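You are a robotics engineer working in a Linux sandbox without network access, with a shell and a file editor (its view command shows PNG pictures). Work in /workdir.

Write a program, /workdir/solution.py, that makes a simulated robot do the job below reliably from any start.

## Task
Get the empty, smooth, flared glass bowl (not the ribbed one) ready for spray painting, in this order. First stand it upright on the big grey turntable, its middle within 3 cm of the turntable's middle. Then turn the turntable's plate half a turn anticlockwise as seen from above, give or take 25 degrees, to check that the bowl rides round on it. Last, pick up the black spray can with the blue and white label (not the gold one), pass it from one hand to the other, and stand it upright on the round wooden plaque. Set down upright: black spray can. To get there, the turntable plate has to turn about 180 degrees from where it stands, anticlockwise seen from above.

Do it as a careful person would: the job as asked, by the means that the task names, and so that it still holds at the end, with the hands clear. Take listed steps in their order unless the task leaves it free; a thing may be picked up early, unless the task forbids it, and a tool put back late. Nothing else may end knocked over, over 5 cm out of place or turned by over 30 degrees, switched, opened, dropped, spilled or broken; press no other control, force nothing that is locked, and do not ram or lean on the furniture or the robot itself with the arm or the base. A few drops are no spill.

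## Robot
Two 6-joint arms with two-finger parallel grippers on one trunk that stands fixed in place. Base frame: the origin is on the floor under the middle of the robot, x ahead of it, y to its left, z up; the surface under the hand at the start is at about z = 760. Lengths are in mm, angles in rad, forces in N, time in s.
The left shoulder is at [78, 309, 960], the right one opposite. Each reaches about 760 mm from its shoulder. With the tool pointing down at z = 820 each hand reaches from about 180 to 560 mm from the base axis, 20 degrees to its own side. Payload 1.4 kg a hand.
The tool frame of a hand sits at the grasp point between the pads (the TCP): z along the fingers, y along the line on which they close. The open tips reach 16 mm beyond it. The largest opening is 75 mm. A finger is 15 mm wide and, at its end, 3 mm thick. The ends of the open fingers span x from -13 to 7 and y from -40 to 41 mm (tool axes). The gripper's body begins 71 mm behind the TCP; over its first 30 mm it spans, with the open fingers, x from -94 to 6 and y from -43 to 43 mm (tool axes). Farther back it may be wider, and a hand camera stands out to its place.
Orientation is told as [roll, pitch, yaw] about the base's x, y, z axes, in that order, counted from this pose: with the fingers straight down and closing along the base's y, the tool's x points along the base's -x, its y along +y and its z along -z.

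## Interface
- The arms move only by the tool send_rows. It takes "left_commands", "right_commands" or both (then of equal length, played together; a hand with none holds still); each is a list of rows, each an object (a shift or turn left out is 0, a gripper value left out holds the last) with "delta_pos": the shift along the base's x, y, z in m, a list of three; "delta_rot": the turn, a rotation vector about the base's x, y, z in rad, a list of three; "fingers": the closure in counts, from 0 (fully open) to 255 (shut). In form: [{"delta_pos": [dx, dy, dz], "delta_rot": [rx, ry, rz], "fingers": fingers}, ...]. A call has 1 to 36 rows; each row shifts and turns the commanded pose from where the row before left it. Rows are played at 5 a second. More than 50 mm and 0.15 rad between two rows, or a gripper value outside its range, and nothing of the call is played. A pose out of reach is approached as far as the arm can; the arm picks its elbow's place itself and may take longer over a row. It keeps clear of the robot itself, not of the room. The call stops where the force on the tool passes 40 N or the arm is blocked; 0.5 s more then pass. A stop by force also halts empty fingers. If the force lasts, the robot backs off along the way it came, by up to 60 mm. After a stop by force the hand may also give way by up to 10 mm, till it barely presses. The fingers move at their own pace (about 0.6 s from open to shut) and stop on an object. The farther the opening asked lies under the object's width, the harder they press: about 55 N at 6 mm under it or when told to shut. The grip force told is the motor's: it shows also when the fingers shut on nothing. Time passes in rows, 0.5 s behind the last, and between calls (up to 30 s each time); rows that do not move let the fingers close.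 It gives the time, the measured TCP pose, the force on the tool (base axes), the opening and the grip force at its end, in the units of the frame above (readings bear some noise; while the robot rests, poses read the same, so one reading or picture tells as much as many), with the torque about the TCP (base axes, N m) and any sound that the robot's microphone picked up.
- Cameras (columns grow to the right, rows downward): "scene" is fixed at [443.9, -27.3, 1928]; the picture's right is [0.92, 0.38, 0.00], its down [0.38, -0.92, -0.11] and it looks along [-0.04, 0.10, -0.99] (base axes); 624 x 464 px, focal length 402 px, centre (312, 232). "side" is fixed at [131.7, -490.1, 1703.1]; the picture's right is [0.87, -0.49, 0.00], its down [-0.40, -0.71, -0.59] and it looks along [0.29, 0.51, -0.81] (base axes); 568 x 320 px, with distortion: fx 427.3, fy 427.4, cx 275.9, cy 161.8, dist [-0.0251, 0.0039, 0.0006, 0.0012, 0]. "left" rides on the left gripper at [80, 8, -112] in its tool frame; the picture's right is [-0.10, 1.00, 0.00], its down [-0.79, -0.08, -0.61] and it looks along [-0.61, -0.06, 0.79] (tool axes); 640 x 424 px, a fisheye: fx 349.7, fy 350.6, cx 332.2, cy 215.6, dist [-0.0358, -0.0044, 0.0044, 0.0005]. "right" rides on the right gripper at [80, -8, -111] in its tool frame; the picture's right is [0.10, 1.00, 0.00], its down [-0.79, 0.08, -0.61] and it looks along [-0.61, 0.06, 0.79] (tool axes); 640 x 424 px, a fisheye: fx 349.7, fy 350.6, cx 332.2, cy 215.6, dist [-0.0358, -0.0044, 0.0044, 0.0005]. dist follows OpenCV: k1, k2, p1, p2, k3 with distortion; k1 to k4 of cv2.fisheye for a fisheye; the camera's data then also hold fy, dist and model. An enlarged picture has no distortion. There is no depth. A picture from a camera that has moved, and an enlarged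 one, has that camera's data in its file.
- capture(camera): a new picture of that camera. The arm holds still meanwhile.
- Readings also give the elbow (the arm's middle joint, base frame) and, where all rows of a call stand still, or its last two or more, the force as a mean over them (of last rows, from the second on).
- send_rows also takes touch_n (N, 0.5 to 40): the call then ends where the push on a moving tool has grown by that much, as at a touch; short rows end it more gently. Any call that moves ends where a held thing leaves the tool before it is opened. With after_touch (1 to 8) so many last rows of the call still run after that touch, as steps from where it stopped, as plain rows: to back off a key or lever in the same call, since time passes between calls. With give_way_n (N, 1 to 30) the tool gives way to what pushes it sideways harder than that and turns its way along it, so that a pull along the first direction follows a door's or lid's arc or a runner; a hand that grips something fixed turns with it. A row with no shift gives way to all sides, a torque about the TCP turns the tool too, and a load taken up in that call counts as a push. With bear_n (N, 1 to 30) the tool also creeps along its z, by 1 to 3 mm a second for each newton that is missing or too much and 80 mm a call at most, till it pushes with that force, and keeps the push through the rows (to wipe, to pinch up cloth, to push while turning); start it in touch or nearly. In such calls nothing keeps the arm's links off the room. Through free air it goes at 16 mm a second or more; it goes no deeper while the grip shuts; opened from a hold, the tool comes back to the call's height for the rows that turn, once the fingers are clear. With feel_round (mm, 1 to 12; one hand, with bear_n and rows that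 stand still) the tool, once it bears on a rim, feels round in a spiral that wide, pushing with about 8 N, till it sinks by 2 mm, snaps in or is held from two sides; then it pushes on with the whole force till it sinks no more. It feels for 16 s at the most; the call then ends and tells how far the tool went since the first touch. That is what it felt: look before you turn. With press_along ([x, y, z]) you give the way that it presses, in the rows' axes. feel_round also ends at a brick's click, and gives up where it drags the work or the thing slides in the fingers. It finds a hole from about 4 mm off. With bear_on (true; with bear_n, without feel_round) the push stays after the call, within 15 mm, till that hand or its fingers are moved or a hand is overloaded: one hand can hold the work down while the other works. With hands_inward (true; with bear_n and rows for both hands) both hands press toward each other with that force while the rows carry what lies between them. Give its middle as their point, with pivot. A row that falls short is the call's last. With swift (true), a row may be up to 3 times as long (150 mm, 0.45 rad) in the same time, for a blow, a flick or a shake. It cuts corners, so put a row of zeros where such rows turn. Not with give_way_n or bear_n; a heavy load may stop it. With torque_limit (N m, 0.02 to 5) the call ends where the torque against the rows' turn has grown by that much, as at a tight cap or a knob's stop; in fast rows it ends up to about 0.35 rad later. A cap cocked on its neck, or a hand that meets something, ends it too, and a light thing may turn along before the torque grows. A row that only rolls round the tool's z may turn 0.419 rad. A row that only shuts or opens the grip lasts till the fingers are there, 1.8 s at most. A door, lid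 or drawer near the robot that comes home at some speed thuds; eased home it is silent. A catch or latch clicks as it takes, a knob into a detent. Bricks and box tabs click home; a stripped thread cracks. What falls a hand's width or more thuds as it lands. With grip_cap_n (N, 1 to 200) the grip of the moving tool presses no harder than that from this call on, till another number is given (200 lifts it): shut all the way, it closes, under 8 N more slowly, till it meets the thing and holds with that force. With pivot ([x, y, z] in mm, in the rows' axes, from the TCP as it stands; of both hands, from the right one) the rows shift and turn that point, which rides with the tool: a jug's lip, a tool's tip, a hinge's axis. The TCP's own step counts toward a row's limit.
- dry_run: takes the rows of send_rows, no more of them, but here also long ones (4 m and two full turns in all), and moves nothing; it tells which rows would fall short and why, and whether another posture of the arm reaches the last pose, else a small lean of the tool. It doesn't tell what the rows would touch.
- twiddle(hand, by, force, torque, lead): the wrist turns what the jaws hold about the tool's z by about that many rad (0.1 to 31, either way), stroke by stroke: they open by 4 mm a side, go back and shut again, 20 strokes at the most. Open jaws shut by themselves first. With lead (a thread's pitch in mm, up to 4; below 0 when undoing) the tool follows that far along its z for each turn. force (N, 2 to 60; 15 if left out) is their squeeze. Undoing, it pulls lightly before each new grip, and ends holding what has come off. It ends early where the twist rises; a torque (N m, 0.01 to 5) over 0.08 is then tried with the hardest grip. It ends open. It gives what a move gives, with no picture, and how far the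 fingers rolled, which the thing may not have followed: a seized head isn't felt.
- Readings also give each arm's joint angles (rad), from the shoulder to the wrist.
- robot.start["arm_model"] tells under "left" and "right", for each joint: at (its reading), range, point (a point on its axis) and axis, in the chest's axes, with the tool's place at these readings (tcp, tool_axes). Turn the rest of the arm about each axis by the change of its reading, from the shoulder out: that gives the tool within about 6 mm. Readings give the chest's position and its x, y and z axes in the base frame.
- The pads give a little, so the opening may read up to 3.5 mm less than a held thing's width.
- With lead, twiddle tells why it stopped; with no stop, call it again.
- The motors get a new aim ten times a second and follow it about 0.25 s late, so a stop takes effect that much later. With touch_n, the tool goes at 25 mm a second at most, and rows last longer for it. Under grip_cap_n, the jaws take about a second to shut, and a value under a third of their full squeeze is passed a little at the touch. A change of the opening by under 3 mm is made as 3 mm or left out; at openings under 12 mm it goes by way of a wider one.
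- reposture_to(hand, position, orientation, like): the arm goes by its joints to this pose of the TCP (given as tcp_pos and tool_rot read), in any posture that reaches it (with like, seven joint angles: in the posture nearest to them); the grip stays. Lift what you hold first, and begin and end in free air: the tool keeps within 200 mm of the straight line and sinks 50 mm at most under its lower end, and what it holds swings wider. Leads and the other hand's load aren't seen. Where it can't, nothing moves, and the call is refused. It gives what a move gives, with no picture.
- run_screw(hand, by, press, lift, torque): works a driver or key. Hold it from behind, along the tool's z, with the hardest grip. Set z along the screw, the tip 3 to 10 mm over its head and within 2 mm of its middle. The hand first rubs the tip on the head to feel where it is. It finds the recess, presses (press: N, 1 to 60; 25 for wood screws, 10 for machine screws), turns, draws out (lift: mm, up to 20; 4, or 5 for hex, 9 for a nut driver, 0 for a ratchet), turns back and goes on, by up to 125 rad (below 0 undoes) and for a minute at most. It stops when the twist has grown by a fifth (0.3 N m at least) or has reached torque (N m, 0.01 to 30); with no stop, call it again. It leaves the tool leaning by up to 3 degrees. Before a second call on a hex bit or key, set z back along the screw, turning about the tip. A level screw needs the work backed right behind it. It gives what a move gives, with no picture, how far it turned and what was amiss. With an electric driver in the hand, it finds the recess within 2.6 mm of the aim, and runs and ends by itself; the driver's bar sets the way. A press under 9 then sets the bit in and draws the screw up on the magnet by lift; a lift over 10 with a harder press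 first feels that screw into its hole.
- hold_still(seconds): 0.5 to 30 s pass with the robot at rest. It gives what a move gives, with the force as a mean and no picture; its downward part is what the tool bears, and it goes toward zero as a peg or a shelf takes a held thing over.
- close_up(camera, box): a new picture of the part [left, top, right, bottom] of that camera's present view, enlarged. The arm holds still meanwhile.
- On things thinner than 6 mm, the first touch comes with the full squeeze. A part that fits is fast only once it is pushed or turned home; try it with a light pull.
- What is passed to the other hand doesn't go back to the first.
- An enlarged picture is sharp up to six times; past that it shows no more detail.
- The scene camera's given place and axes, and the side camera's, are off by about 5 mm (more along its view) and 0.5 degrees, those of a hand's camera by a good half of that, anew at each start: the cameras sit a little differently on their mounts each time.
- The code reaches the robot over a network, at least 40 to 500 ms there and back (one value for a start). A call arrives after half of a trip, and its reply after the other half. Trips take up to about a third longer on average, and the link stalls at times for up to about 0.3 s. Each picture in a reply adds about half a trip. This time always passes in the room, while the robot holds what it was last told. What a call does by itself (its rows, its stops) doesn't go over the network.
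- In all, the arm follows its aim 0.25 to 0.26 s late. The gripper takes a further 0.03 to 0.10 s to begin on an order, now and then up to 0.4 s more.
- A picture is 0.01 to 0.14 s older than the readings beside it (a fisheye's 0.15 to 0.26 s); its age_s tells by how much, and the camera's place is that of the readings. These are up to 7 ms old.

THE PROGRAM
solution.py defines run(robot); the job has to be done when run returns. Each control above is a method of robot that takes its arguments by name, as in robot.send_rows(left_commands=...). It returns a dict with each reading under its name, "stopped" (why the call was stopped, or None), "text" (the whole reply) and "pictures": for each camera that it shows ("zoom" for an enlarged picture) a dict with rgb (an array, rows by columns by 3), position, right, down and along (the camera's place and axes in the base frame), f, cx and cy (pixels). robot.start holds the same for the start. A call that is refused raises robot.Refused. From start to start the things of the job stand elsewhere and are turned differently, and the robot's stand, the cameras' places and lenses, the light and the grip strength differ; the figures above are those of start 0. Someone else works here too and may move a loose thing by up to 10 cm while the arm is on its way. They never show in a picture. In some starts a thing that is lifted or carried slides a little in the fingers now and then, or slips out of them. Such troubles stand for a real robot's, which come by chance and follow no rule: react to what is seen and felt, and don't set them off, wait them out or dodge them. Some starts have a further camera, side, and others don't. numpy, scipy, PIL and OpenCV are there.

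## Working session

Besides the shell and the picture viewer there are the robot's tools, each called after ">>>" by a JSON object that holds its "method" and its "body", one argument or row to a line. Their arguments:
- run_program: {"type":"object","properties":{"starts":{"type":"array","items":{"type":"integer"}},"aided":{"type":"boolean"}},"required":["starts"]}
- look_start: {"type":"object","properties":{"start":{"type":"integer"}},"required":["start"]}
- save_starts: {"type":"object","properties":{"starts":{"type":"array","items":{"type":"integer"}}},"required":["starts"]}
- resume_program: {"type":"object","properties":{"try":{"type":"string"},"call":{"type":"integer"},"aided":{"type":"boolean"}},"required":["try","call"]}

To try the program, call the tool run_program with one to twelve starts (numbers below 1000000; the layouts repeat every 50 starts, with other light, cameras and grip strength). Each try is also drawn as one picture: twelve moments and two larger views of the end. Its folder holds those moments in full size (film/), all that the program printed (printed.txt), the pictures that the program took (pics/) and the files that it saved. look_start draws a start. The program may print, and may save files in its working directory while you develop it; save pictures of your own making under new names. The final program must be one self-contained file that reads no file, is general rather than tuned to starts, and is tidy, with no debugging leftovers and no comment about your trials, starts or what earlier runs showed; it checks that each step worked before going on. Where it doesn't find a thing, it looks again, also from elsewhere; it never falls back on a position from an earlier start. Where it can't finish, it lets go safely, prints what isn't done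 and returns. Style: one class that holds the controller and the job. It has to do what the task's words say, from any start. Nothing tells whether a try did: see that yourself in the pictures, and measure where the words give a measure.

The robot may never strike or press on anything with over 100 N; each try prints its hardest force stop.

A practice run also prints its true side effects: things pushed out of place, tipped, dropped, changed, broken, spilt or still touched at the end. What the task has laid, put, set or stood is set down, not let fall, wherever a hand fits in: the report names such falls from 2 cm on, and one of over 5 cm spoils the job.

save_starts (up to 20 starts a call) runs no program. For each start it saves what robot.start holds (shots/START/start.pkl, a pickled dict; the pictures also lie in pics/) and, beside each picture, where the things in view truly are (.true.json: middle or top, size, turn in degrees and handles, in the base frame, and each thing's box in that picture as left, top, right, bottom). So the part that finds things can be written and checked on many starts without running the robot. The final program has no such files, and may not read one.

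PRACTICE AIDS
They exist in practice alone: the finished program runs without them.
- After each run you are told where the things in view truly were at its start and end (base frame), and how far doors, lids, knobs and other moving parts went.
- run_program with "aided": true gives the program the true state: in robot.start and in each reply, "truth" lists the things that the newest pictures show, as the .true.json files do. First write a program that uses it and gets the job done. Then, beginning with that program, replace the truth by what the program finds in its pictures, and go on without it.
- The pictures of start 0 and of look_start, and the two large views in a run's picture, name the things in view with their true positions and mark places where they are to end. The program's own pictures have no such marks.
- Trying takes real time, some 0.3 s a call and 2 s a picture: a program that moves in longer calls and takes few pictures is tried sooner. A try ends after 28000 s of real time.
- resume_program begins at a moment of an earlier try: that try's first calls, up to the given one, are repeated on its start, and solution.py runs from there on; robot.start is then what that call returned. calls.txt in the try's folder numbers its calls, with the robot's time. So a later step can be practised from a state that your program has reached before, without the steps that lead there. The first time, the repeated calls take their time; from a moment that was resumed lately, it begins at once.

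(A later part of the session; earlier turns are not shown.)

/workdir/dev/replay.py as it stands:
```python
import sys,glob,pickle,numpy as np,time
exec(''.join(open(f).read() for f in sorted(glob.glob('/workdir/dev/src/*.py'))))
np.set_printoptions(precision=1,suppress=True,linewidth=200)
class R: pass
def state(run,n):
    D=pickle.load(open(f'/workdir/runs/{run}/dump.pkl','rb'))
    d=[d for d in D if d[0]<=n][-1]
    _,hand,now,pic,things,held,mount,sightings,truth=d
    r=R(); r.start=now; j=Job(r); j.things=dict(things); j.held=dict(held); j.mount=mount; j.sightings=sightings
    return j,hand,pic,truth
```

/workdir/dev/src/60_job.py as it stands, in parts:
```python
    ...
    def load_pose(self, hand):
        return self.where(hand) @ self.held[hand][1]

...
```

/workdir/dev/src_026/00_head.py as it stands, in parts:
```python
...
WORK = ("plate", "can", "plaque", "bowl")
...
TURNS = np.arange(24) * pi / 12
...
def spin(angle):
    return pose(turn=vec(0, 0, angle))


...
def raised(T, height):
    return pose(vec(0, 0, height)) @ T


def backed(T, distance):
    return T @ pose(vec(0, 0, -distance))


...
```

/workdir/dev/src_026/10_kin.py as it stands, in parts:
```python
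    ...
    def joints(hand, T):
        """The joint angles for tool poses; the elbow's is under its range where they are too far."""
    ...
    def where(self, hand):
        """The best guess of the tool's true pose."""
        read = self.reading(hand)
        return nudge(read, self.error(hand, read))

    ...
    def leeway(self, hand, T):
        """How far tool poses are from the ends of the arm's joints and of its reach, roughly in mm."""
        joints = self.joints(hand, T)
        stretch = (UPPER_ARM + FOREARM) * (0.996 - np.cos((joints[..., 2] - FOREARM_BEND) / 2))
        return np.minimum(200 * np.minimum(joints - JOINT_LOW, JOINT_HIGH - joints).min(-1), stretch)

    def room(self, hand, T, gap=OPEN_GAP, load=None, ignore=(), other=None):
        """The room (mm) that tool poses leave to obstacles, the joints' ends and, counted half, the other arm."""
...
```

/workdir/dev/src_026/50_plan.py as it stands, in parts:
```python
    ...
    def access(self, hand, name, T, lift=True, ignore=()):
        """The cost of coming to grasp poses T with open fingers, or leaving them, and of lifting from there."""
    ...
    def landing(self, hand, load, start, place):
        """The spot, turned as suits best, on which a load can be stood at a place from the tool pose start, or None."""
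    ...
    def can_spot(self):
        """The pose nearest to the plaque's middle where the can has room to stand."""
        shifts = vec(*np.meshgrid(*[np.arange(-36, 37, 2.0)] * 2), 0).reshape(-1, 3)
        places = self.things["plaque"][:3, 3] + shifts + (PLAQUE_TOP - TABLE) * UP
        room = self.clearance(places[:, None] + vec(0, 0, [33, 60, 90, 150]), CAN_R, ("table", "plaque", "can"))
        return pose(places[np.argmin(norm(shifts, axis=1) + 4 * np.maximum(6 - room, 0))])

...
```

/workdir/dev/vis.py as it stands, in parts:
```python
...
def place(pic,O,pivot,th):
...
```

View /workdir/runs/034_start80/film.png

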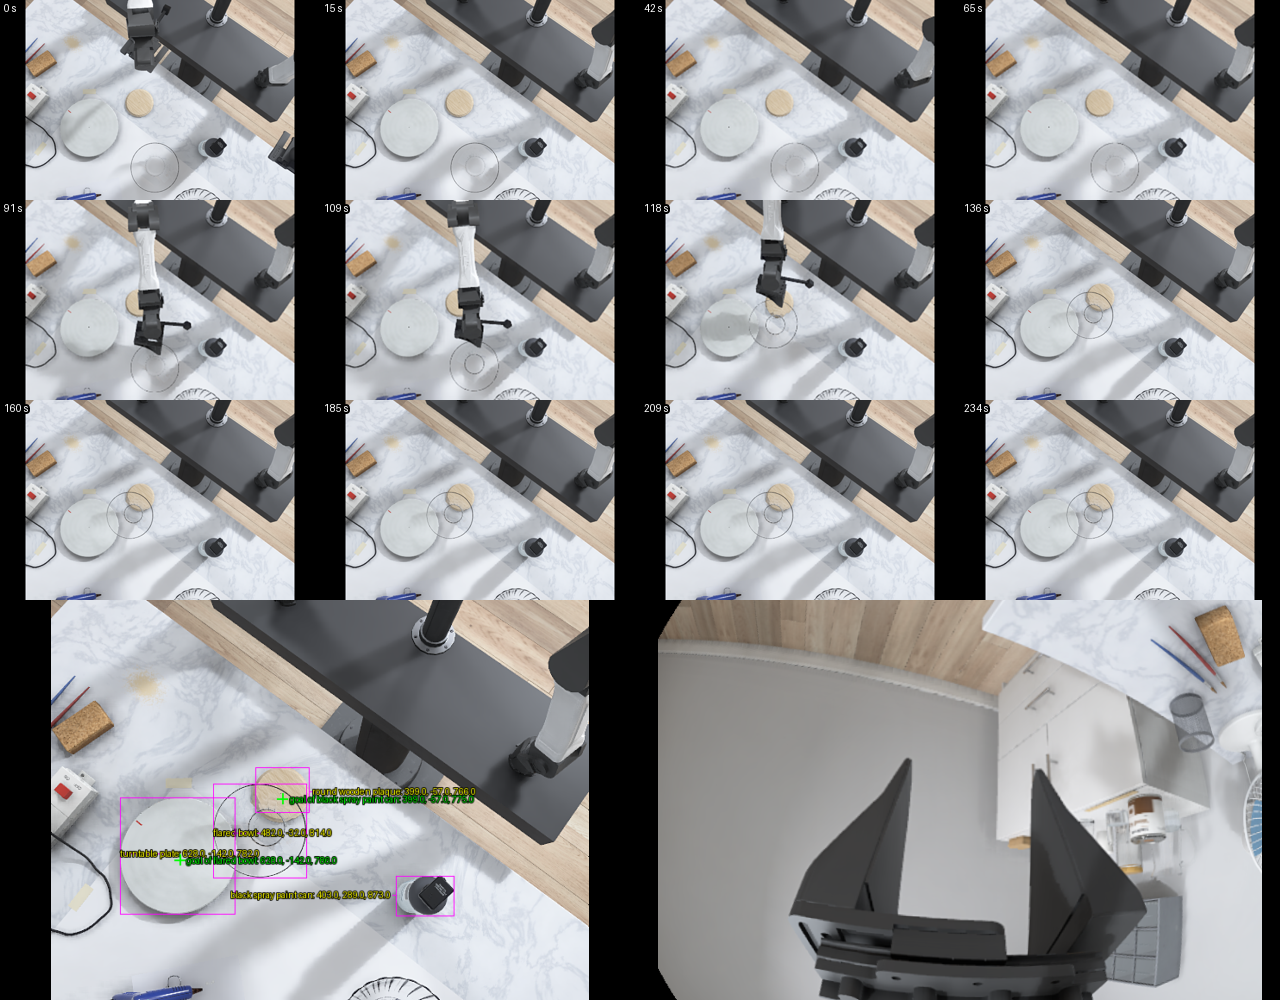

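```bash
cd /workdir; sed -n '1,108p' dev/src/30_vision.py; cat dev/src/40_scene.py dev/src/45_survey.py; ls runs/034_start80/pics | sed -n '1,60p' | tr '\n' ' '
```

```text
    # ------------------------------------------------------------------ pictures

    @staticmethod
    def picture(raw, camera=None):
        """A picture with its camera's pose (x to the right, y down, z along the view)."""
        if camera is None:
            camera = np.eye(4)
            camera[:3] = np.array([raw["right"], raw["down"], raw["along"], raw["position"]]).T
            camera[:3, :3] = Rotation.from_matrix(camera[:3, :3]).as_matrix()
        return {**raw, "camera": camera, "eye": camera[:3, 3]}

    @staticmethod
    def project(pic, points):
        x, y, z = np.moveaxis((points - pic["eye"]) @ pic["camera"][:3, :3], -1, 0)
        if pic.get("model") == "fisheye":
            r = np.hypot(x, y) + 1e-9
            angle = np.minimum(np.arctan2(r, z), 1.45)
            k = angle * np.polyval(np.r_[pic["dist"][::-1], 1], angle * angle) / r
        else:
            k = 1 / np.maximum(z, 1.0)
        return vec(pic["cx"] + pic["f"] * k * x, pic["cy"] + pic.get("fy", pic["f"]) * k * y)

    @staticmethod
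    def sample(image, pixels, outside=0.0):
        """An image's values at pixel places."""
        flat = (pixels - 0.5).astype(np.float32).reshape(-1, 2)
        padded = np.resize(flat, (len(flat) // 1024 + 1, 1024, 2))
        values = cv2.remap(image, padded, None, cv2.INTER_LINEAR, borderValue=(outside,) * 4)
        return values.reshape((-1,) + image.shape[2:])[:len(flat)].reshape(pixels.shape[:-1] + image.shape[2:])

    @staticmethod
    def edges(rgb, hidden=None):
        """Thin edges, weak and strong alike, as unit vectors of twice their direction."""
        r, g, b = np.moveaxis(cv2.GaussianBlur(rgb.astype(np.float32), (0, 0), 1.0), -1, 0)
        channels = np.dstack([22 * np.sqrt((r + g + b) / 3 + 8), 1.2 * (r - b), 1.2 * g - 0.6 * (r + b)])
        gx, gy = (cv2.Sobel(channels, cv2.CV_32F, i, 1 - i) / 8 for i in (1, 0))
        c, s = (gx * gx - gy * gy).sum(-1), 2 * (gx * gy).sum(-1)
        energy, angle = np.hypot(c, s) + 1e-6, np.arctan2(s, c) / 2
        v, u = np.indices(energy.shape, dtype=np.float32)
        ahead, behind = (cv2.remap(energy, u + k * np.cos(angle), v + k * np.sin(angle), cv2.INTER_LINEAR,
                                   borderMode=cv2.BORDER_REPLICATE) for k in (1, -1))
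        weight = ((energy >= ahead) & (energy > behind)) / (energy + max(1.0, 6 * np.percentile(energy, 40)))
        if hidden is not None:
            weight[hidden] = 0
        return np.dstack([weight * c, weight * s]).astype(np.float32)

    # An outline has a row for each point: its place, its tangent and a sideways offset in the view.

    @staticmethod
    def ring(radius, height, count, offset=0.0):
        turns = np.arange(count) * 2 * pi / count
        c, s = np.cos(turns), np.sin(turns)
        return vec(radius * c, radius * s, height, -s, c, 0, offset)

    @staticmethod
    def polyline(corners, spacing):
        parts = []
        for a, b in zip(np.array(corners, float), np.array(corners[1:], float)):
            count = int(norm(b - a) / spacing) + 1
            shares = (np.arange(count)[:, None] + 0.5) / count
            parts.append(np.c_[a + shares * (b - a), np.tile(np.r_[unit(b - a), 0], (count, 1))])
        return np.vstack(parts)

    def outline(self, name, T, eye):
        """The edges that a thing at the pose T shows to an eye."""
        eye = carry(inv(T), [eye])[0]

        def facing(ring, least=0.0):
            return ring[(unit(ring[:, :3] * [1, 1, 0]) * unit(eye - ring[:, :3])).sum(-1) > least]

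        if name == "plate":
            parts = [self.ring(PLATE_R - 0.5, 0, 110), facing(self.ring(PLATE_R + 1, -9, 110), 0.15)]
        elif name == "plaque":
            parts = [self.ring(PLAQUE_R - 7, 12, 30), facing(self.ring(PLAQUE_R, 6, 60), -0.35)]
        elif name in ("bowl", "ribbed"):
            size = (BOWL_R, BOWL_H) if name == "bowl" else (RIBBED_R, RIBBED_H)
            parts = [self.ring(*size, 100, offset) for offset in (-1.5, 1.5)]
        else:
            parts = [facing(self.ring(CAN_R, height, 50), 0.08) for height in (2, CAN_LABEL)]
            view = eye - CAN_SHOULDER * UP
            sine = min(CAN_R / norm(view), 0.99)
            ball = self.ring(CAN_R * np.sqrt(1 - sine ** 2), CAN_R * sine, 50)
            ball = self.moved(ball, tool(CAN_SHOULDER * UP, np.arctan2(view[1], view[0]), np.arccos(-unit(view)[2]), 0))
            parts.append(ball[(ball[:, 2] > CAN_SHOULDER) & (ball[:, 2] < CAN_SHOULDER + 26)])
            if norm(eye[:2]) > CAN_R + 2:
                for turn in np.arctan2(eye[1], eye[0]) + np.array([-1, 1]) * np.arccos(CAN_R / norm(eye[:2])):
                    side = CAN_R * vec(np.cos(turn), np.sin(turn), 0)
                    parts.append(self.polyline([side + 5 * UP, side + CAN_SHOULDER * UP], 5))
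            top = self.polyline(vec(np.take(HEAD_X, [0, 1, 1, 0, 0]), HEAD_Y * np.r_[-1, -1, 1, 1, -1], CAN_H - 1), 3)
            near = (np.cross(top[:, 3:6], UP) * (eye - top[:, :3])).sum(-1) > 0
            past = norm(np.cross(unit(top[:, :3] - eye), view), axis=-1) > CAN_R
            parts.append(top[(near | (eye[2] > CAN_H)) & (past | (eye[2] > CAN_SHOULDER))])
        return self.moved(np.vstack(parts), T)

    @staticmethod
    def moved(outline, T):
        return np.c_[carry(T, outline[:, :3]), outline[:, 3:6] @ T[:3, :3].T, outline[:, 6]]

    def drawn(self, pic, outline, pivot, twists):
        """Pixels, normals and pixels per mm of an outline that is moved about a pivot by each twist."""
        T = pose(pivot + twists[:, :3], twists[:, 3:])
        points = carry(T, outline[:, :3] - pivot)
        pixels = self.project(pic, points)
        tangent = self.project(pic, carry(T, outline[:, :3] + outline[:, 3:6] - pivot)) - pixels
        normal = unit(tangent)[..., ::-1] * [1, -1]
        pixels += normal * (outline[:, 6] * pic["f"] / norm(points - pic["eye"], axis=-1))[..., None]
        return pixels, normal, norm(tangent, axis=-1)

    # ------------------------------------------------------------------ the scene camera

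    def scene_picture(self, raw=None, without_can=False):
        """A picture of the scene camera, whole or enlarged, with the robot and perhaps the can masked."""
        pic = self.picture(raw or self.robot.capture(camera="scene")["pictures"]["scene"])
        robot = np.zeros(pic["rgb"].shape[:2], np.uint8)
        corners = self.slab + SLAB_HALF * np.array(list(itertools.product((-1, 1), repeat=3)))
        cv2.fillConvexPoly(robot, cv2.convexHull(self.project(pic, corners).astype(np.int32)), 1)
        balls = [(vec(0, 0, np.arange(880, 1500, 30)), np.full(21, 35))]
        balls += [self.balls(hand, self.where(hand), self.gap(hand)) for hand in SIDE]
        if without_can and "can" in self.things:
            holders = [hand for hand, load in self.held.items() if load and load[0] == "can"]
            can = self.load_pose(holders[0]) if holders else self.things["can"]
            balls.append((carry(can, vec(0, 0, np.arange(0, 201, 20))), np.full(11, CAN_R - 5)))
        for middles, radii in balls:
            sizes = (radii + 10) * pic["f"] / np.maximum((middles - pic["eye"]) @ pic["along"], 100)
            for (u, v), size in zip(self.project(pic, middles), sizes):
                cv2.circle(robot, (int(u), int(v)), int(size), 1, -1)
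        pic["hidden"] = robot > 0
        pic["edges"] = self.edges(pic["rgb"], pic["hidden"])
        return pic

    def close_up(self, middle, radius, without_can=False):
        """An enlarged scene picture of a ball of space, or None where that is out of view."""
        whole = self.picture(self.robot.start["pictures"]["scene"])
        centre, size = self.project(whole, middle), whole["rgb"].shape[1::-1]
        half = max(radius * whole["f"] / ((middle - whole["eye"]) @ whole["along"]), 36)
        low, high = np.maximum(centre - half, 0), np.minimum(centre + half, size)
        if (high - low).min() < 20:
            return None
        box = [int(value) for value in (*low, *high)]
        return self.scene_picture(self.robot.close_up(camera="scene", box=box)["pictures"]["zoom"], without_can)

    def ring_places(self, pic, name):
        """The likeliest places of a round thing in a whole scene picture, the best first."""
        radius, height, foot = {"plate": (PLATE_R, PLATE_TOP, PLATE_TOP), "plaque": (PLAQUE_R - 1, TABLE + 4, TABLE),
                                "bowl": (BOWL_R, TABLE + BOWL_H, TABLE),
                                "ribbed": (RIBBED_R, TABLE + RIBBED_H, TABLE)}[name]
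        grid = vec(*np.meshgrid(np.arange(-20, 1100, 2.0), np.arange(-850, 850, 2.0)), height)
        pixels = self.project(pic, grid)
        rgb = self.sample(pic["rgb"], pixels)
        shown = self.sample((~pic["hidden"]).astype(np.float32), pixels) > 0.9
        field = self.edges(rgb, cv2.dilate((~shown).astype(np.uint8), np.ones((5, 5))) > 0)
        dx, dy = np.meshgrid(*[np.arange(-140, 141, 2.0)] * 2)
        r, turn = np.hypot(dx, dy), np.arctan2(dy, dx)

        def mean(image, kernel):
            return cv2.filter2D(image.astype(np.float32), -1, kernel.astype(np.float32), borderType=cv2.BORDER_CONSTANT)

        band = np.exp(-0.5 * ((r - radius) / 3) ** 2) / (pi * radius)
        score = mean(field[..., 0], band * np.cos(2 * turn)) + mean(field[..., 1], band * np.sin(2 * turn))
        score /= np.maximum(mean(shown, band / band.sum()), 0.6)
        inner = (r < 0.8 * radius) / (r < 0.8 * radius).sum()
        seen = np.maximum(mean(shown, inner), 0.2)
        colour = rgb.astype(np.float32)
        tint = (colour[..., 0] - colour[..., 2]) / (colour.mean(-1) + 10)
        tint -= np.median(tint[shown & (grid[..., 0] > 450)])
        dark = colour.mean(-1) < 0.5 * np.median(colour.mean(-1)[shown & (grid[..., 0] > 450)])
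        if name == "plaque":
            score *= np.clip(mean(tint * shown, inner) / seen / 0.1, 0, 1)
        elif name == "ribbed":
            score *= np.clip(0.5 + 5 * mean(dark * shown, inner) / seen, 0, 1)
        else:
            score *= np.clip(1 - 4 * mean((dark | (tint > 0.15)) * shown, inner) / seen, 0, 1)
        return [(value, pose([*grid[i, j, :2], foot])) for value, i, j in self.peaks(score, 21, 3)]

    @staticmethod
    def peaks(score, width, count):
        places = np.argwhere((score == maximum_filter(score, width)) & (score > 0))
        return sorted(((float(score[tuple(place)]), *place) for place in places), reverse=True)[:count]

    def can_looks(self, pic, T):
        """How much a picture looks like the black can at each of the poses T: a black top on a light label."""
        if "black" not in pic:
            colour = cv2.GaussianBlur(pic["rgb"].astype(np.float32), (0, 0), 0.8)
            grey = colour.mean(-1) / np.percentile(colour.mean(-1)[~pic["hidden"]], 70)
            warm = (colour[..., 0] - colour[..., 2]) / (colour.mean(-1) + 20)
            warm -= np.median(warm[(grey > 0.9) & ~pic["hidden"]])
            black = np.clip((0.68 - grey) / 0.15, 0, 1) * np.clip((0.3 - np.abs(warm)) / 0.1, 0, 1)
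            pic["black"] = np.where(pic["hidden"], 0.4, black).astype(np.float32)
        view = unit(pic["eye"] - T[..., :3, 3] - CAN_SHOULDER * T[..., :3, 2])
        slant = (view * T[..., :3, 2]).sum(-1, keepdims=True)
        side = unit(np.cross(T[..., :3, 2], view))
        upward, front = np.cross(view, side), np.cross(side, T[..., :3, 2])
        turns = np.linspace(-1, 1, 7)[:, None]

        def blackness(height, radius, first, second, span):
            points = (T[..., :3, 3] + height * T[..., :3, 2])[..., None, :] + radius * (
                np.cos(span * turns) * first[..., None, :] + np.sin(span * turns) * side[..., None, :])
            return self.sample(pic["black"], self.project(pic, points + second[..., None, :]), 0.4).mean(-1)

        top = (blackness(CAN_SHOULDER + 4, 26, upward, 0 * view, 1.5) + blackness(CAN_H - 8, 11, upward, 0 * view, 2.7)
               + blackness(CAN_SHOULDER + 8, 28, front, 0 * view, 1.2)) / 3
        around = (blackness(CAN_SHOULDER, 44, side, 0 * view, 0) + blackness(CAN_SHOULDER, 44, -side, 0 * view, 0)
                  + blackness(CAN_H, 42, upward, 0 * view, 1.5) + blackness(110, CAN_R, front, 0 * view, 1.0)
                  + blackness(30, CAN_R + 4 * np.abs(slant[..., None, :]), front, 0 * view, 1.0)) / 5
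        return top - around

    def can_places(self, pic):
        """The likeliest places of the upright can in a whole scene picture, the best first."""
        grid = pose(vec(*np.meshgrid(np.arange(180, 950, 6.0), np.arange(-650, 650, 6.0)), TABLE))
        return [(value, grid[i, j]) for value, i, j in self.peaks(self.can_looks(pic, grid), 13, 6)]

    def lying_can_places(self, pic):
        """The likeliest poses of a can that has fallen over, by its looks and its long straight sides."""
        grid = pose(vec(*np.meshgrid(np.arange(120, 850, 8.0), np.arange(-650, 650, 8.0)), TABLE + CAN_R))
        postures = spin(np.arange(48) * pi / 24) @ pose((-CAN_SHOULDER, 0, 0), (0, pi / 2, 0))
        sides = vec(0, [[-CAN_R], [CAN_R]], np.arange(10, CAN_SHOULDER, 20)).reshape(-1, 3)
        field, scores = 7 * cv2.GaussianBlur(pic["edges"], (0, 0), 2.5), []
        for posture in postures:
            pixels = self.project(pic, carry(grid @ posture, sides))
            normal = unit(pixels[..., 1:2, :] - pixels[..., :1, :])[..., ::-1] * [1, -1]
            straight = self.agreement(field, pixels, normal)[0].mean(-1)
            scores.append(self.can_looks(pic, grid @ posture) * np.clip(straight, 0, None))
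        best = np.argmax(scores, 0)
        return [(value, grid[i, j] @ postures[best[i, j]]) for value, i, j in self.peaks(np.max(scores, 0), 5, 4)]

    def ground(self, place, name):
        """The height at which a thing stands at a place."""
        if name in ("plate", "plaque"):
            return PLATE_TOP if name == "plate" else TABLE
        for under, radius, top in (("plate", PLATE_R, PLATE_TOP), ("plaque", PLAQUE_R - 6, PLAQUE_TOP)):
            if under in self.things and norm(place[:2] - self.things[under][:2, 3]) < radius:
                return top
        return TABLE

    def altitude(self, T, name):
        """How far a thing at the pose T, upright or lying, is above what would bear it."""
        return T[2, 3] - self.ground(T[:3, 3], name) - CAN_R * lies(T)

    def lettering(self, pic, T):
        """How well the top of a can at the pose T shows as plain black, with white print toward the trigger."""
        x, y = np.meshgrid(np.arange(HEAD_X[0] + 2, HEAD_X[1] - 2, 0.5), np.arange(2 - HEAD_Y, HEAD_Y - 2, 0.5))
        grey = self.sample(pic["rgb"], self.project(pic, carry(T, vec(x, y, CAN_H)))).mean(-1) + 20
        light = np.clip(grey / np.percentile(grey, 30) - 1.25, 0, 0.5) * 2
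        printed = (np.abs(x + 13) < 6.5) & (np.abs(y) < 13)
        return light[printed].mean() - 3 * light[~printed].mean()

    def fit(self, pic, name, T):
        """Fits a thing that stands near the pose T to a scene picture. Returns its support and pose."""
        def step(T, shift, turn, seeds):
            spread = np.diag([shift, shift, 0.01, 1e-4, 1e-4, turn]) ** 2
            pivot = carry(T, [CAN_SHOULDER * UP])[0] if lies(T) else T[:3, 3]
            twist, _, found = self.align(pic, self.outline(name, T, pic["eye"]), pivot, spread, seeds)
            return self.support(found), pose(pivot + twist[:3], twist[3:]) @ pose(-pivot) @ T

        if name != "can":
            return step(step(T, 8, 1e-4, 400)[1], 1.5, 1e-4, 30)
        fits = [step(T @ spin(turn), 6, 0.2, 500) for turn in np.arange(12) * pi / 6]
        T = max(fits, key=lambda fit: fit[0] + self.lettering(pic, fit[1]))[1]
        fits = [step(T @ spin(turn), 1.5, 0.06, 100) for turn in (-0.2, -0.1, 0, 0.1, 0.2)]
        support, T = max(fits, key=lambda fit: fit[0])
        return support * np.clip(self.can_looks(pic, T) / 0.6, 0, 1), T

    def inspect(self, name, T):
        """Looks closely for a thing near the pose T. Returns its support and pose."""
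        height, radius = {"plate": (0, 140), "plaque": (6, 80), "bowl": (75, 115), "can": (135, 85)}[name]
        pic = self.close_up(carry(T, [height * UP])[0], 165 if lies(T) else radius, name != "can")
        if pic is None:
            return 0.0, T
        support, T = self.fit(pic, name, T)
        rise = -self.altitude(T, name)
        return self.fit(pic, name, raised(T, rise)) if abs(rise) > 1 else (support, T)

    def locate(self, pic, name, lying=False):
        """Finds a thing from a whole scene picture on. Returns its pose, or None."""
        if name in self.things and "tool" not in pic and not lying:
            x, y, _ = place = self.things[name][:3, 3]
            support, T = self.inspect(name, upright((x, y, self.ground(place, name)), self.things[name]))
            if support > 0.5:
                return T
        best, found = 0.2, None
        can_places = self.lying_can_places if lying else self.can_places
        for score, T in can_places(pic) if name == "can" else self.ring_places(pic, name):
            if best < min(score, 1) - 0.15 or found is None:
                support, T = self.fit(pic, name, T) if "tool" in pic else self.inspect(name, T)
                if support > 0.5 and support * min(score, 1) > best:
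                    best, found = support * min(score, 1), T
        return found

    def locate_slab(self, pic):
        """Finds the front edge of the robot's stand as the scene camera sees it."""
        x, y, z = SLAB_MIDDLE + SLAB_HALF
        z -= 2 * SLAB_HALF[2] * (pic["eye"][0] > x)
        edge = self.polyline([(x, -y, z), (x, y, z)], 8)
        grey = pic["rgb"].mean(-1).astype(np.float32)
        shifts = np.arange(-30, 31.0)
        profile = self.sample(grey, self.project(pic, edge[:, None, :3] + shifts[:, None] * [1, 0, 0]), np.nan)
        steps = np.nan_to_num(profile[:, 4:] - profile[:, :-4]).mean(0)
        if steps.max() > 10:
            self.slab = SLAB_MIDDLE + [shifts[2:-2][steps.argmax()], 0, 0]

    def tick_angle(self, pic):
        """The direction of the plate's red tick from its middle, or None where it doesn't show."""
        colour = pic["rgb"].astype(np.float32)
        red = (colour[..., 0] - colour[..., 1:].max(-1)) / (colour[..., 0] + 30)
        turns, radii = np.arange(-pi, pi, 0.005), np.arange(99, 112, 2.0)[:, None]
        ring = self.things["plate"][:3, 3] + vec(radii * np.cos(turns), radii * np.sin(turns), 0)
        redness = self.sample(red, self.project(pic, ring)).mean(0)
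        redness -= (np.roll(redness, 12) + np.roll(redness, -12)) / 2
        return turns[redness.argmax()] if redness.max() > 0.06 else None
000_left.json 000_left.png 000_right.json 000_right.png 000_scene.json 000_scene.png 000_side.json 000_side.png 007_scene.json 007_scene.png 008_zoom.json 008_zoom.png 009_zoom.json 009_zoom.png 010_zoom.json 010_zoom.png 011_zoom.json 011_zoom.png 012_zoom.json 012_zoom.png 016_left.json 016_left.png 020_left.json 020_left.png 027_right.json 027_right.png 031_right.json 031_right.png 040_right.json 040_right.png 045_right.json 045_right.png 052_right.json 052_right.png 061_right.json 061_right.png 066_scene.json 066_scene.png 067_zoom.json 067_zoom.png 070_right.json 070_right.png 074_right.json 074_right.png 082_scene.json 082_scene.png 083_zoom.json 083_zoom.png 084_zoom.json 084_zoom.png 085_zoom.json 085_zoom.png 086_zoom.json 086_zoom.png 087_zoom.json 087_zoom.png 088_zoom.json 088_zoom.png 092_right.json 092_right.png 
```

```bash
cd /workdir; grep -B7 -A1 'SAY Setback' runs/034_start55/log.txt | cut -c1-200; echo ======; grep -B22 -A1 'SAY Setback' runs/034_start130/log.txt | cut -c1-200
```

```text
#34 t82   r 11r  at [645. -62. 866.] miss [-0.5 -0.4  1.9] [ 0.2 -0.  -0.2] B0.0/-0.3 F [-7. -2.  1.] w 56.0  
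#36 t84 SIGHT right bowl sup 0.85 change [ 0.1 -0.2  0.8] [0.1 0.2 0.1] err [  0.7  -1.3 -21.9] [-2.8  5.1  0.5] | vs true [-1.9  5.5  0. ] tilt 0.0/0 z760.0
#37 t85   r 1r  at [645. -61. 864.] miss [0.  0.8 0.6] [-0.2 -0.1  0.3] B0.0/0.3 F [-6. -2.  1.] w 56.0  
#38 t87   r 5r f255 at [645. -62. 862.] moved [-0.3 -0.6 -1.1] [-0.2  0.2  0. ] B0.0/0.6 F [-4. -1.  1.] w 3.8  
#38 t87 LIFT right
#39 t89   r 7r  at [646. -62. 866.] miss [ 1.2 -0.6  3.1] [-0.  -0.4 -0.1] B4.7/4.7 F [ 2.  1. -1.] w 3.8  
#40 t93   r 11r  at [636. -65. 864.] miss [ -8.4  -3.1 -22.1] [-1.2  3.1 -0.2] B0.0/6.2 F [-1. -1. -1.] w 3.8 the right arm was stopped: stopped in row 11 (right hand): the arm was blocked; the comman
#40 t93 SAY Setback: the right arm was stopped: stopped in row 11 (right hand): the arm was blocked; the commanded pose is now the measured one.
#40 t93 LIFT right
--
#76 t151   r 1r  at [605. -37. 900.] miss [-0.1  1.7  0.8] [-0.3 -0.1 -0. ] B0.0/1.1 F [-8. -2.  0.] w 55.6  {'stops so far': 1}
#77 t154   r 11r  at [632. -32. 865.] miss [-0.7 -0.1  1.8] [ 0.1 -0.   0.1] B0.0/0.9 F [-6. -2.  2.] w 55.6  {'stops so far': 1}
#79 t155 SIGHT right bowl sup 0.83 change [ 0.1 -0.5  0. ] [ 0.   0.1 -0.1] err [  0.9  -2.9 -22.5] [-3.2  5.   0.4] | vs true [-2.2  4.6  0. ] tilt 0.0/0 z760.0
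#80 t157   r 5r f255 at [632. -32. 865.] moved [ 0.  -0.1 -0.4] [-0.1  0.1 -0.1] B0.0/1.1 F [-2.  1.  1.] w 3.6  {'stops so far': 1}
#80 t157 LIFT right
#81 t160   r 7r  at [634. -32. 868.] miss [2.4 0.1 2.6] [-0.1 -0.7 -0.1] B4.7/4.8 F [-0.  0. -2.] w 3.6  {'stops so far': 1}
#82 t163   r 11r  at [623. -35. 867.] miss [ -8.8  -3.4 -21.7] [-1.3  2.9 -0.1] B0.0/5.8 F [-2. -1. -1.] w 3.6 the right arm was stopped: stopped in row 11 (right hand): the arm was blocked; the comma
#82 t163 SAY Setback: the right arm was stopped: stopped in row 11 (right hand): the arm was blocked; the commanded pose is now the measured one.
#82 t163 LIFT right
#83 t165   r 7r  at [627. -34. 873.] miss [4.2 1.  5.7] [ 0.4 -1.3 -0. ] B4.7/3.5 F [ 0.  0. -3.] w 3.6  {'stops so far': 2}
#84 t168   r 11r  at [625. -34. 889.] miss [ 3.   0.7 -3. ] [ 0.2 -0.1 -0.1] B4.7/3.4 F [-2. -2. -4.] w 3.6  {'stops so far': 2}
#86 t169 LOAD right bowl sup 0.80 change [3.7 1.6 0.5] [ 1.  -1.5 -0. ] | vs true [-0.1  7.2  3. ] tilt 1.1/2 z775.0
#87 t172   r 4r  at [608. -42. 870.] miss [ -8.1  -4.8 -20.6] [-1.5  3.2 -0.2] B0.0/5.5 F [-3. -0. -1.] w 3.6 the right arm was stopped: stopped in row 4 (right hand): the arm was blocked; the command
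#87 t172 SAY Setback: the right arm was stopped: stopped in row 4 (right hand): the arm was blocked; the commanded pose is now the measured one.
#87 t172 LIFT right
--
#292 t528 LOAD right can sup 0.77 change [ 6.8 -5.9 -1.4] [-1.9 -1.9 -1.2] | vs true [-0.7  3.  -0.1] tilt 2.5/1 z788.0 dyaw 1
#293 t530   r 2r  at [375.  97. 948.] miss [ 0.9  1.3 -2.9] [-0.5 -0.8 -0.3] B5.5/4.9 F [ 2. -0. -3.] w 65.0  {'stops so far': 3}
#293 t530 DELIVER right plaque
#295 t530 INSPECT plaque sup 0.00 at [341.1 -42.7 760. ] | vs true [-1.9  4.3 -0. ] tilt 0.0/0 z760.0
#296 t530 INSPECT plaque sup 0.23 at [ 240.6 -378.1  760. ] | vs true [-102.4 -331.1   -0. ] tilt 0.0/0 z760.0
#297 t530 INSPECT plaque sup 0.20 at [ 393.4 -408.2  760. ] | vs true [  50.4 -361.2   -0. ] tilt 0.0/0 z760.0
#298 t530 INSPECT plaque sup 0.21 at [ 414.4 -442.6  760. ] | vs true [  71.4 -395.6    0. ] tilt 0.0/0 z760.0
#298 t530 SAY Setback: the right hand cannot bring the can to the plaque.
#298 t530 LIFT right
======
#178 t338 SIGHT right can sup 0.46 change [ 0.1 -0.4 -0. ] [0.  0.8 0.5] err [10.4 13.4 -2.6] [-0.7  0.6  1.9] | vs true [ 8.8 13.2  3.4] tilt 0.5/1 z798.0 dyaw 4
#179 t340   r 5r f255 at [413. -38. 949.] moved [0.3 0.1 0.1] [ 0.2 -0.  -0.3] B0.0/0.8 F [ 6. -2. -0.] w 65.1  
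#180 t342   l 5r  at [ 424.  -37. 1010.] miss [-0.2  0.2 -1.4] [0.  0.1 0. ] B2.8/4.3 F [-4.  3. -3.] w 37.6  
#181 t344   r 5r  at [412. -38. 950.] miss [-1.6 -0.9  1.3] [-0.1  0.6  0.1] B5.5/6.4 F [-3.  1. -3.] w 65.1  
#182 t346   l 5r  at [ 424.  -37. 1010.] miss [ 0.   0.1 -0.4] [ 0.1 -0.   0.1] B0.0/1.7 F [-2.  2.  2.] w 37.6  
#183 t348   l 5r f0 at [ 423.  -38. 1010.] moved [-1.1 -0.2  0. ] [ 0.   0.  -0.2] B0.0/1.7 F [-0.  0. -0.] w 75.0  
#184 t350   l 5r  at [ 423.  -38. 1010.] miss [0. 0. 0.] [0. 0. 0.] B0.0/1.7 F [ 0.  0. -1.] w 75.0  
#184 t350 LEAVE_CAN left [ 426.   -28.7 1019.5]z[ 3.8 -6.8 -6.3]
#186 t351 SIGHT left can sup 0.76 change [ 3.6 -0.4  1.3] [ 0.1  0.5 -0.2] err [ 5.5  8.2 10.3] [-2.  -1.6  0.4] | vs true [10.8 14.2  3.4] tilt 0.5/1 z798.0 dyaw 4
#187 t352   l 1r  at [ 423.  -39. 1007.] miss [ 2.7 -2.2 -2. ] [-0.5 -0.2 -0.1] B0.0/0.1 F [ 3. -3.  1.] w 75.0  
#188 t353   l 1r  at [ 422.  -38. 1010.] miss [ 1.5 -0.6  0.4] [-0.  -0.5  0.1] B0.0/-0.8 F [ 1. -1. -1.] w 75.0  
#189 t355   l 9r  at [ 414.  -26. 1017.] miss [-0.5 -0.2 -2.2] [0.4 0.2 0.1] B0.0/-0.5 F [ 2. -2. -0.] w 75.0  
#191 t356 SIGHT left can sup 0.65 change [-0.7 -0.5  0.1] [0.  0.2 0. ] err [ 4.6  7.5 10. ] [-2.  -1.4  0.4] | vs true [10.8 14.2  2.4] tilt 0.5/1 z798.0 dyaw 4
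#192 t358   l 1r  at [ 415.  -25. 1019.] miss [-0.   0.5 -0.9] [ 0.3  0.1 -0. ] B0.0/0.6 F [ 2. -3.  1.] w 75.0  
#193 t361   l 12r  at [ 400.    4. 1049.] miss [ 0.8 -0.4  1.1] [-0.2 -0.3  0.1] B0.0/-0.5 F [ 3. -3.  1.] w 75.0  
#193 t361 ANCHOR30 left [-3.   3.2  2.9] [-0.2  0.1 -0.3] 0.19
#194 t368   l 30r  at [ 144.  514. 1100.] miss [ 0.3 -0.3 -2.1] [-0.6  0.2  0. ] B0.0/0.1 F [ 0. -1. -3.] w 75.0  
#194 t368 ANCHOR11 left [-1.2  1.3  1.7] [ 0.2 -0.   0.5] 0.30
#196 t369 LOAD right can sup 0.63 change [ 1.7 -1.  -0.1] [-0.3 -0.7 -2.3] | vs true [ 9.8 13.1  4.7] tilt 0.1/1 z799.0 dyaw 2
#197 t370   r 1r  at [414. -37. 951.] miss [-0.5  0.4  2.5] [ 0.1 -0.1 -0.1] B5.5/5.9 F [-3. -0. -1.] w 65.1  
#197 t370 DELIVER right plaque
#199 t370 INSPECT plaque sup 0.94 at [427.4 -29.6 760. ] | vs true [ 6.4 16.4 -0. ] tilt 0.0/0 z760.0
#199 t370 SAY Setback: the right hand cannot bring the can to the plaque.
#199 t370 LIFT right
```

```bash
cd /workdir; sed -n '/SAY Setback/,$p' runs/034_start130/log.txt | cut -c1-170; cat > dev/t31.py <<'EOF'
exec(open('/workdir/dev/replay.py').read())
np.set_printoptions(precision=2,suppress=True,linewidth=200)
for run,n in (('034_start130',196),('034_start55',292)):
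    j,hand,pic,truth=state(run,n)
    load=j.held[hand]; start=j.where(hand); place=j.can_spot()
    print(run,'joints',j.joints(hand,start),'spot',place[:3,3],'load',j.load_pose(hand)[:3,3],'room now',j.room(hand,start,66,load,('table',*WORK)))
    spots=place@spin(TURNS); G=spots@inv(load[1])
    for nm,T in (('at',G),('back',backed(G,60)),('up',raised(G,35))):
        print(nm,j.room(hand,T,75,ignore=('can','plate','plaque')).round()); print('   leeway',j.leeway(hand,T).round())
    print(j.access(hand,'can',G,ignore=('plate','plaque')))
    print(j.landing(hand,load,start,place))
EOF
python3 dev/t31.py; python3 dev/st5.py 034; grep -h ANCHOR runs/034*/log.txt | awk '{k=$3; v=$NF; if (v>m[k]) m[k]=v; n[k]++; if (v>0.7) print} END{for(k in m) print k,m[k],n[k]}'
```

```text
#199 t370 SAY Setback: the right hand cannot bring the can to the plaque.
#199 t370 LIFT right
#200 t378   r 5r  at [414. -36. 951.] miss [ 0.1  0.3 -0.1] [ 0.  -0.1  0. ] B5.5/5.9 F [-4. -0. -0.] w 65.1  
#202 t378 LOAD right can sup 0.79 change [ 3.4 -8.1  0.4] [-2.5 -1.2 -3. ] | vs true [10.3  9.7  4.1] tilt 2.8/1 z800.0 dyaw -1
#203 t380   r 2r  at [413. -36. 948.] miss [-0.8 -1.4 -3.4] [-0.7  0.4  0.2] B5.5/6.6 F [-1. -1. -1.] w 65.1  
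#203 t380 SET_DOWN right 
#205 t381 LOAD right can sup 0.76 change [ 0.2 -0.3 -0. ] [-0.1 -0.1 -0.2] | vs true [11.4  9.6  3.7] tilt 0.9/2 z795.0 dyaw -1
#206 t384   r 8r  at [413. -38. 934.] miss [0.6 0.5 2.8] [ 0.1 -0.6 -0.2] B5.5/6.7 F [ 0.  0. -0.] w 65.1  
#207 t386   r 10r  at [412. -39. 924.] miss [-1.5 -1.1  4.6] [ 1.   0.5 -0.2] B5.5/5.3 F [-2.  1. -0.] w 65.1  
#207 t386 LET_GO right
#207 t386 RELAX right
#208 t388   r 5r  at [410. -38. 924.] moved [-1.4  0.9 -0.3] [-0.1 -0.3  0.1] B0.0/0.3 F [ 6. -2.  0.] w 65.1  
#208 t388 RELAX right
#209 t390   r 5r  at [410. -39. 924.] moved [-0.5 -1.   0.1] [ 0.1 -0.3 -0.2] B0.0/0.0 F [ 4. -1.  0.] w 65.1  
#210 t392   r 5r f0 at [410. -39. 924.] moved [-0.2  0.3 -0.1] [-0.   0.   0.1] B0.0/0.0 F [ 0. -1.  0.] w 75.0  
#211 t394   r 5r  at [410. -39. 924.] miss [0. 0. 0.] [0. 0. 0.] B0.0/0.0 F [-1.  0. -0.] w 75.0  
#211 t394 LEAVE_CAN right [419.9 -25.2 920.8]z[-2.6  9.3 -2.7]
#213 t394 SIGHT right can sup 0.69 REJECTED change [ 0.1 -0.  -0. ] [ 0. -0.  0.] err [10.2 13.8 -2.8] [-0.8  0.7  1.8] | vs true [13.2  5.1  0.5] tilt 0.0/0 z772.0 dyaw 
#215 t397   r 1r  at [412. -38. 924.] miss [-0.7  0.3  0.7] [0.  0.2 0.1] B0.0/-0.3 F [-6.  1.  2.] w 75.0  
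#216 t399   r 9r  at [416. -53. 930.] miss [-0.2 -0.4  2.3] [ 0.4 -0.3 -0.1] B0.0/-0.6 F [-5.  1.  0.] w 75.0  
#218 t400 SIGHT right can sup 0.65 change [ 2.7 -3.6 -2.8] [0.5 0.5 0.6] err [13.4  9.8 -5.3] [-0.1  1.1  2.4] | vs true [13.2  5.1  0.5] tilt 0.0/0 z772.0 dyaw -2
#219 t401   r 1r  at [414. -50. 926.] miss [ 0.5 -0.7 -5. ] [-0.3  0.5 -0.3] B0.0/-0.3 F [ 4. -2. -2.] w 75.0  
#220 t402   r 1r  at [412. -50. 928.] miss [-1.7 -1.  -2.5] [-0.3  0.7  0.1] B0.0/0.3 F [ 0. -0. -3.] w 75.0  
#221 t405   r 12r  at [426. -90. 942.] miss [-0.5  0.8  2.1] [ 0.3 -0.3  0.2] B0.0/-0.6 F [-4.  2.  2.] w 75.0  
#221 t405 ANCHOR30 right [ 1.5 -1.4 -3.2] [-0.5  0.2 -0.1] 0.15
#222 t413   r 30r  at [ 283. -516. 1175.] miss [-3.1 -1.4  0.4] [-0.2 -0.2 -0.2] B0.0/-0.1 F [ 2. -3.  6.] w 75.0  
#223 t416   r 13r  at [ 126. -547. 1108.] moved [-156.4  -31.5  -67. ] [ 16.4   1.6 -66.2] B0.0/-0.0 F [ 2. -2.  4.] w 75.0  
#223 t416 ANCHOR11 right [-0.2  0.7 -0. ] [ 0.  -0.2 -0.4] 0.18
#223 t416 SURVEY
#225 t416 INSPECT plate sup 0.84 at [ 632.8 -123.7  786. ] | vs true [ 4.8 18.3 -0. ] tilt 0.0/None z0
#226 t416 INSPECT can sup 0.83 at [416.5 -20.2 772. ] | vs true [ 5.5 14.8  0.5] tilt 0.0/0 z772.0 dyaw 1
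#227 t416 INSPECT plaque sup 0.86 at [427.4 -28.9 760. ] | vs true [ 6.4 17.1 -0. ] tilt 0.0/0 z760.0
#228 t416 INSPECT bowl sup 0.93 at [ 633.9 -124.9  786. ] | vs true [ 4.9 15.1 -0. ] tilt 0.0/0 z786.0
#229 t416 TURN 178.2 true 178.9 left 0
#229 t416 TURN 178.2 true 178.9 left 0
#229 t416 SAY Done.
034_start130 joints [0.26 0.77 1.52 0.92 1.23 1.53] spot [427.55 -29.08 772.  ] load [422.4  -28.78 804.31] room now 30.547809870799327
at [-50. -50. -50. -50. -50. -50. -50. -50. -50. -50.  27.  36. -50. -50. -50. -50. -50. -50. -50. -50.  10. -50. -50. -50.]
   leeway [-188. -196. -201. -203. -202. -200. -195. -185. -169. -138.    4.   46.  -59. -130. -172. -203. -202. -170. -123.  -40.   45.  -34. -148. -174.]
back [-50. -50. -50. -50. -50. -50. -50. -50. -50. -50. -50.  27.   9. -50. -50. -50. -50. -50. -50.  35.  20. -50. -50. -50.]
   leeway [-197. -203. -207. -208. -208. -206. -202. -195. -183. -161.  -80.   47.   -1. -104. -161. -200. -198. -156.  -91.   27.   50. -134. -168. -186.]
up [-50. -50. -50. -50. -50. -50. -50. -50. -50. -50.   8.  37. -50. -50. -50. -50. -50. -50. -50. -50.  32. -50. -50. -50.]
   leeway [-199. -207. -211. -213. -213. -210. -205. -197. -181. -151.  -15.   46.  -59. -130. -172. -203. -202. -170. -123.  -40.   45.  -53. -161. -186.]
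[ inf  inf  inf  inf  inf  inf  inf  inf  inf  inf  inf 0.69  inf  inf  inf  inf  inf  inf  inf  inf 3.68  inf  inf  inf]
[[  0.5    0.87   0.   427.55]
 [ -0.87   0.5    0.   -29.08]
 [  0.     0.     1.   772.  ]
 [  0.     0.     0.     1.  ]]
034_start55 joints [0.53 0.96 1.2  0.93 1.23 1.62] spot [339.57 -42.4  772.  ] load [389.99  84.41 789.87] room now 35.2680262217133
at [-50. -50. -50. -50. -50. -50. -50. -50. -50. -50.  -2.  27.  41. -50. -50. -50. -50. -50. -50. -50.  20. -22. -50. -50.]
   leeway [-186. -195. -200. -203. -204. -203. -199. -193. -182.  -95.  -17.   50.   27.  -89. -151. -190. -211. -178. -134.  -59.   45.   56.  -43. -120.]
back [-50. -50. -50. -50. -50. -50. -50. -50. -50. -50. -50.  11.  17.   7. -50. -50. -50. -50. -50.  20.  14. -14. -50. -50.]
   leeway [-197. -203. -207. -210. -210. -209. -206. -202. -194. -182.  -74.   18.   45.  -23. -123. -180. -209. -164.  -97.   21.   49.  -13. -102. -186.]
up [-50. -50. -50. -50. -50. -50. -50. -50. -50. -50. -50.  27.  44. -50. -50. -50. -50. -50. -50. -50.  34.  13. -50. -50.]
   leeway [-199. -208. -212. -215. -216. -214. -211. -206. -196. -112.  -35.   50.   27.  -89. -151. -190. -211. -178. -134.  -59.   45.   38.  -61. -137.]
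[ inf  inf  inf  inf  inf  inf  inf  inf  inf  inf  inf 3.34 1.74  inf  inf  inf  inf  inf  inf  inf 2.55  inf  inf  inf]
[[  0.5    0.87   0.   339.57]
 [ -0.87   0.5    0.   -42.4 ]
 [  0.     0.     1.   772.  ]
 [  0.     0.     0.     1.  ]]
bowl 12 cols: missz B sink rot off
   10 [ 0.5  3.3 -3.2  0.2  1. ]
   50 [ 1.4  5.  -2.2  0.4  3.5]
   90 [ 3.1  5.5 -1.1  0.8  6.3]
   100 [ 6.2  5.7 -0.8  1.2  7.4]
can body 6 cols: missz B sink rot off
   10 [-0.1  4.2 -0.9  0.2  4.2]
   50 [ 2.5  6.2 -0.8  0.7  5.4]
   90 [ 3.5  6.6 -0.1  1.   9.9]
   100 [ 4.1  6.7  0.3  1.  12.7]
      034_start118 [65.2  4.1  6.  -0.5  0.1 12.7]
can head 3 cols: missz B sink rot off
   10 [ 1.1  4.8 -2.6  0.4  3.8]
   50 [ 1.5  6.2 -1.9  0.5  6.7]
   90 [ 4.8  6.2 -1.1  0.6 16.8]
   100 [ 5.6  6.2 -0.9  0.7 19.3]
      034_start127 [37.2  1.   6.2 -1.9  0.7 19.3]
#62 t133 ANCHOR11 right [-6.7 -2.9 -6.8] [-2.   1.3 -1.2] 1.37
#111 t212 ANCHOR11 right [-11.4  -1.8 -15.6] [-0.5  2.5 -1.5] 2.10
#159 t288 ANCHOR11 right [-1.3 -2.   7. ] [-0.8  0.2 -0.6] 0.78
#200 t384 ANCHOR11 right [ 0.8 -2.4  7.1] [-0.7 -0.4 -1.2] 0.88
ANCHOR11 2.10 104
ANCHOR30 0.60 208
```

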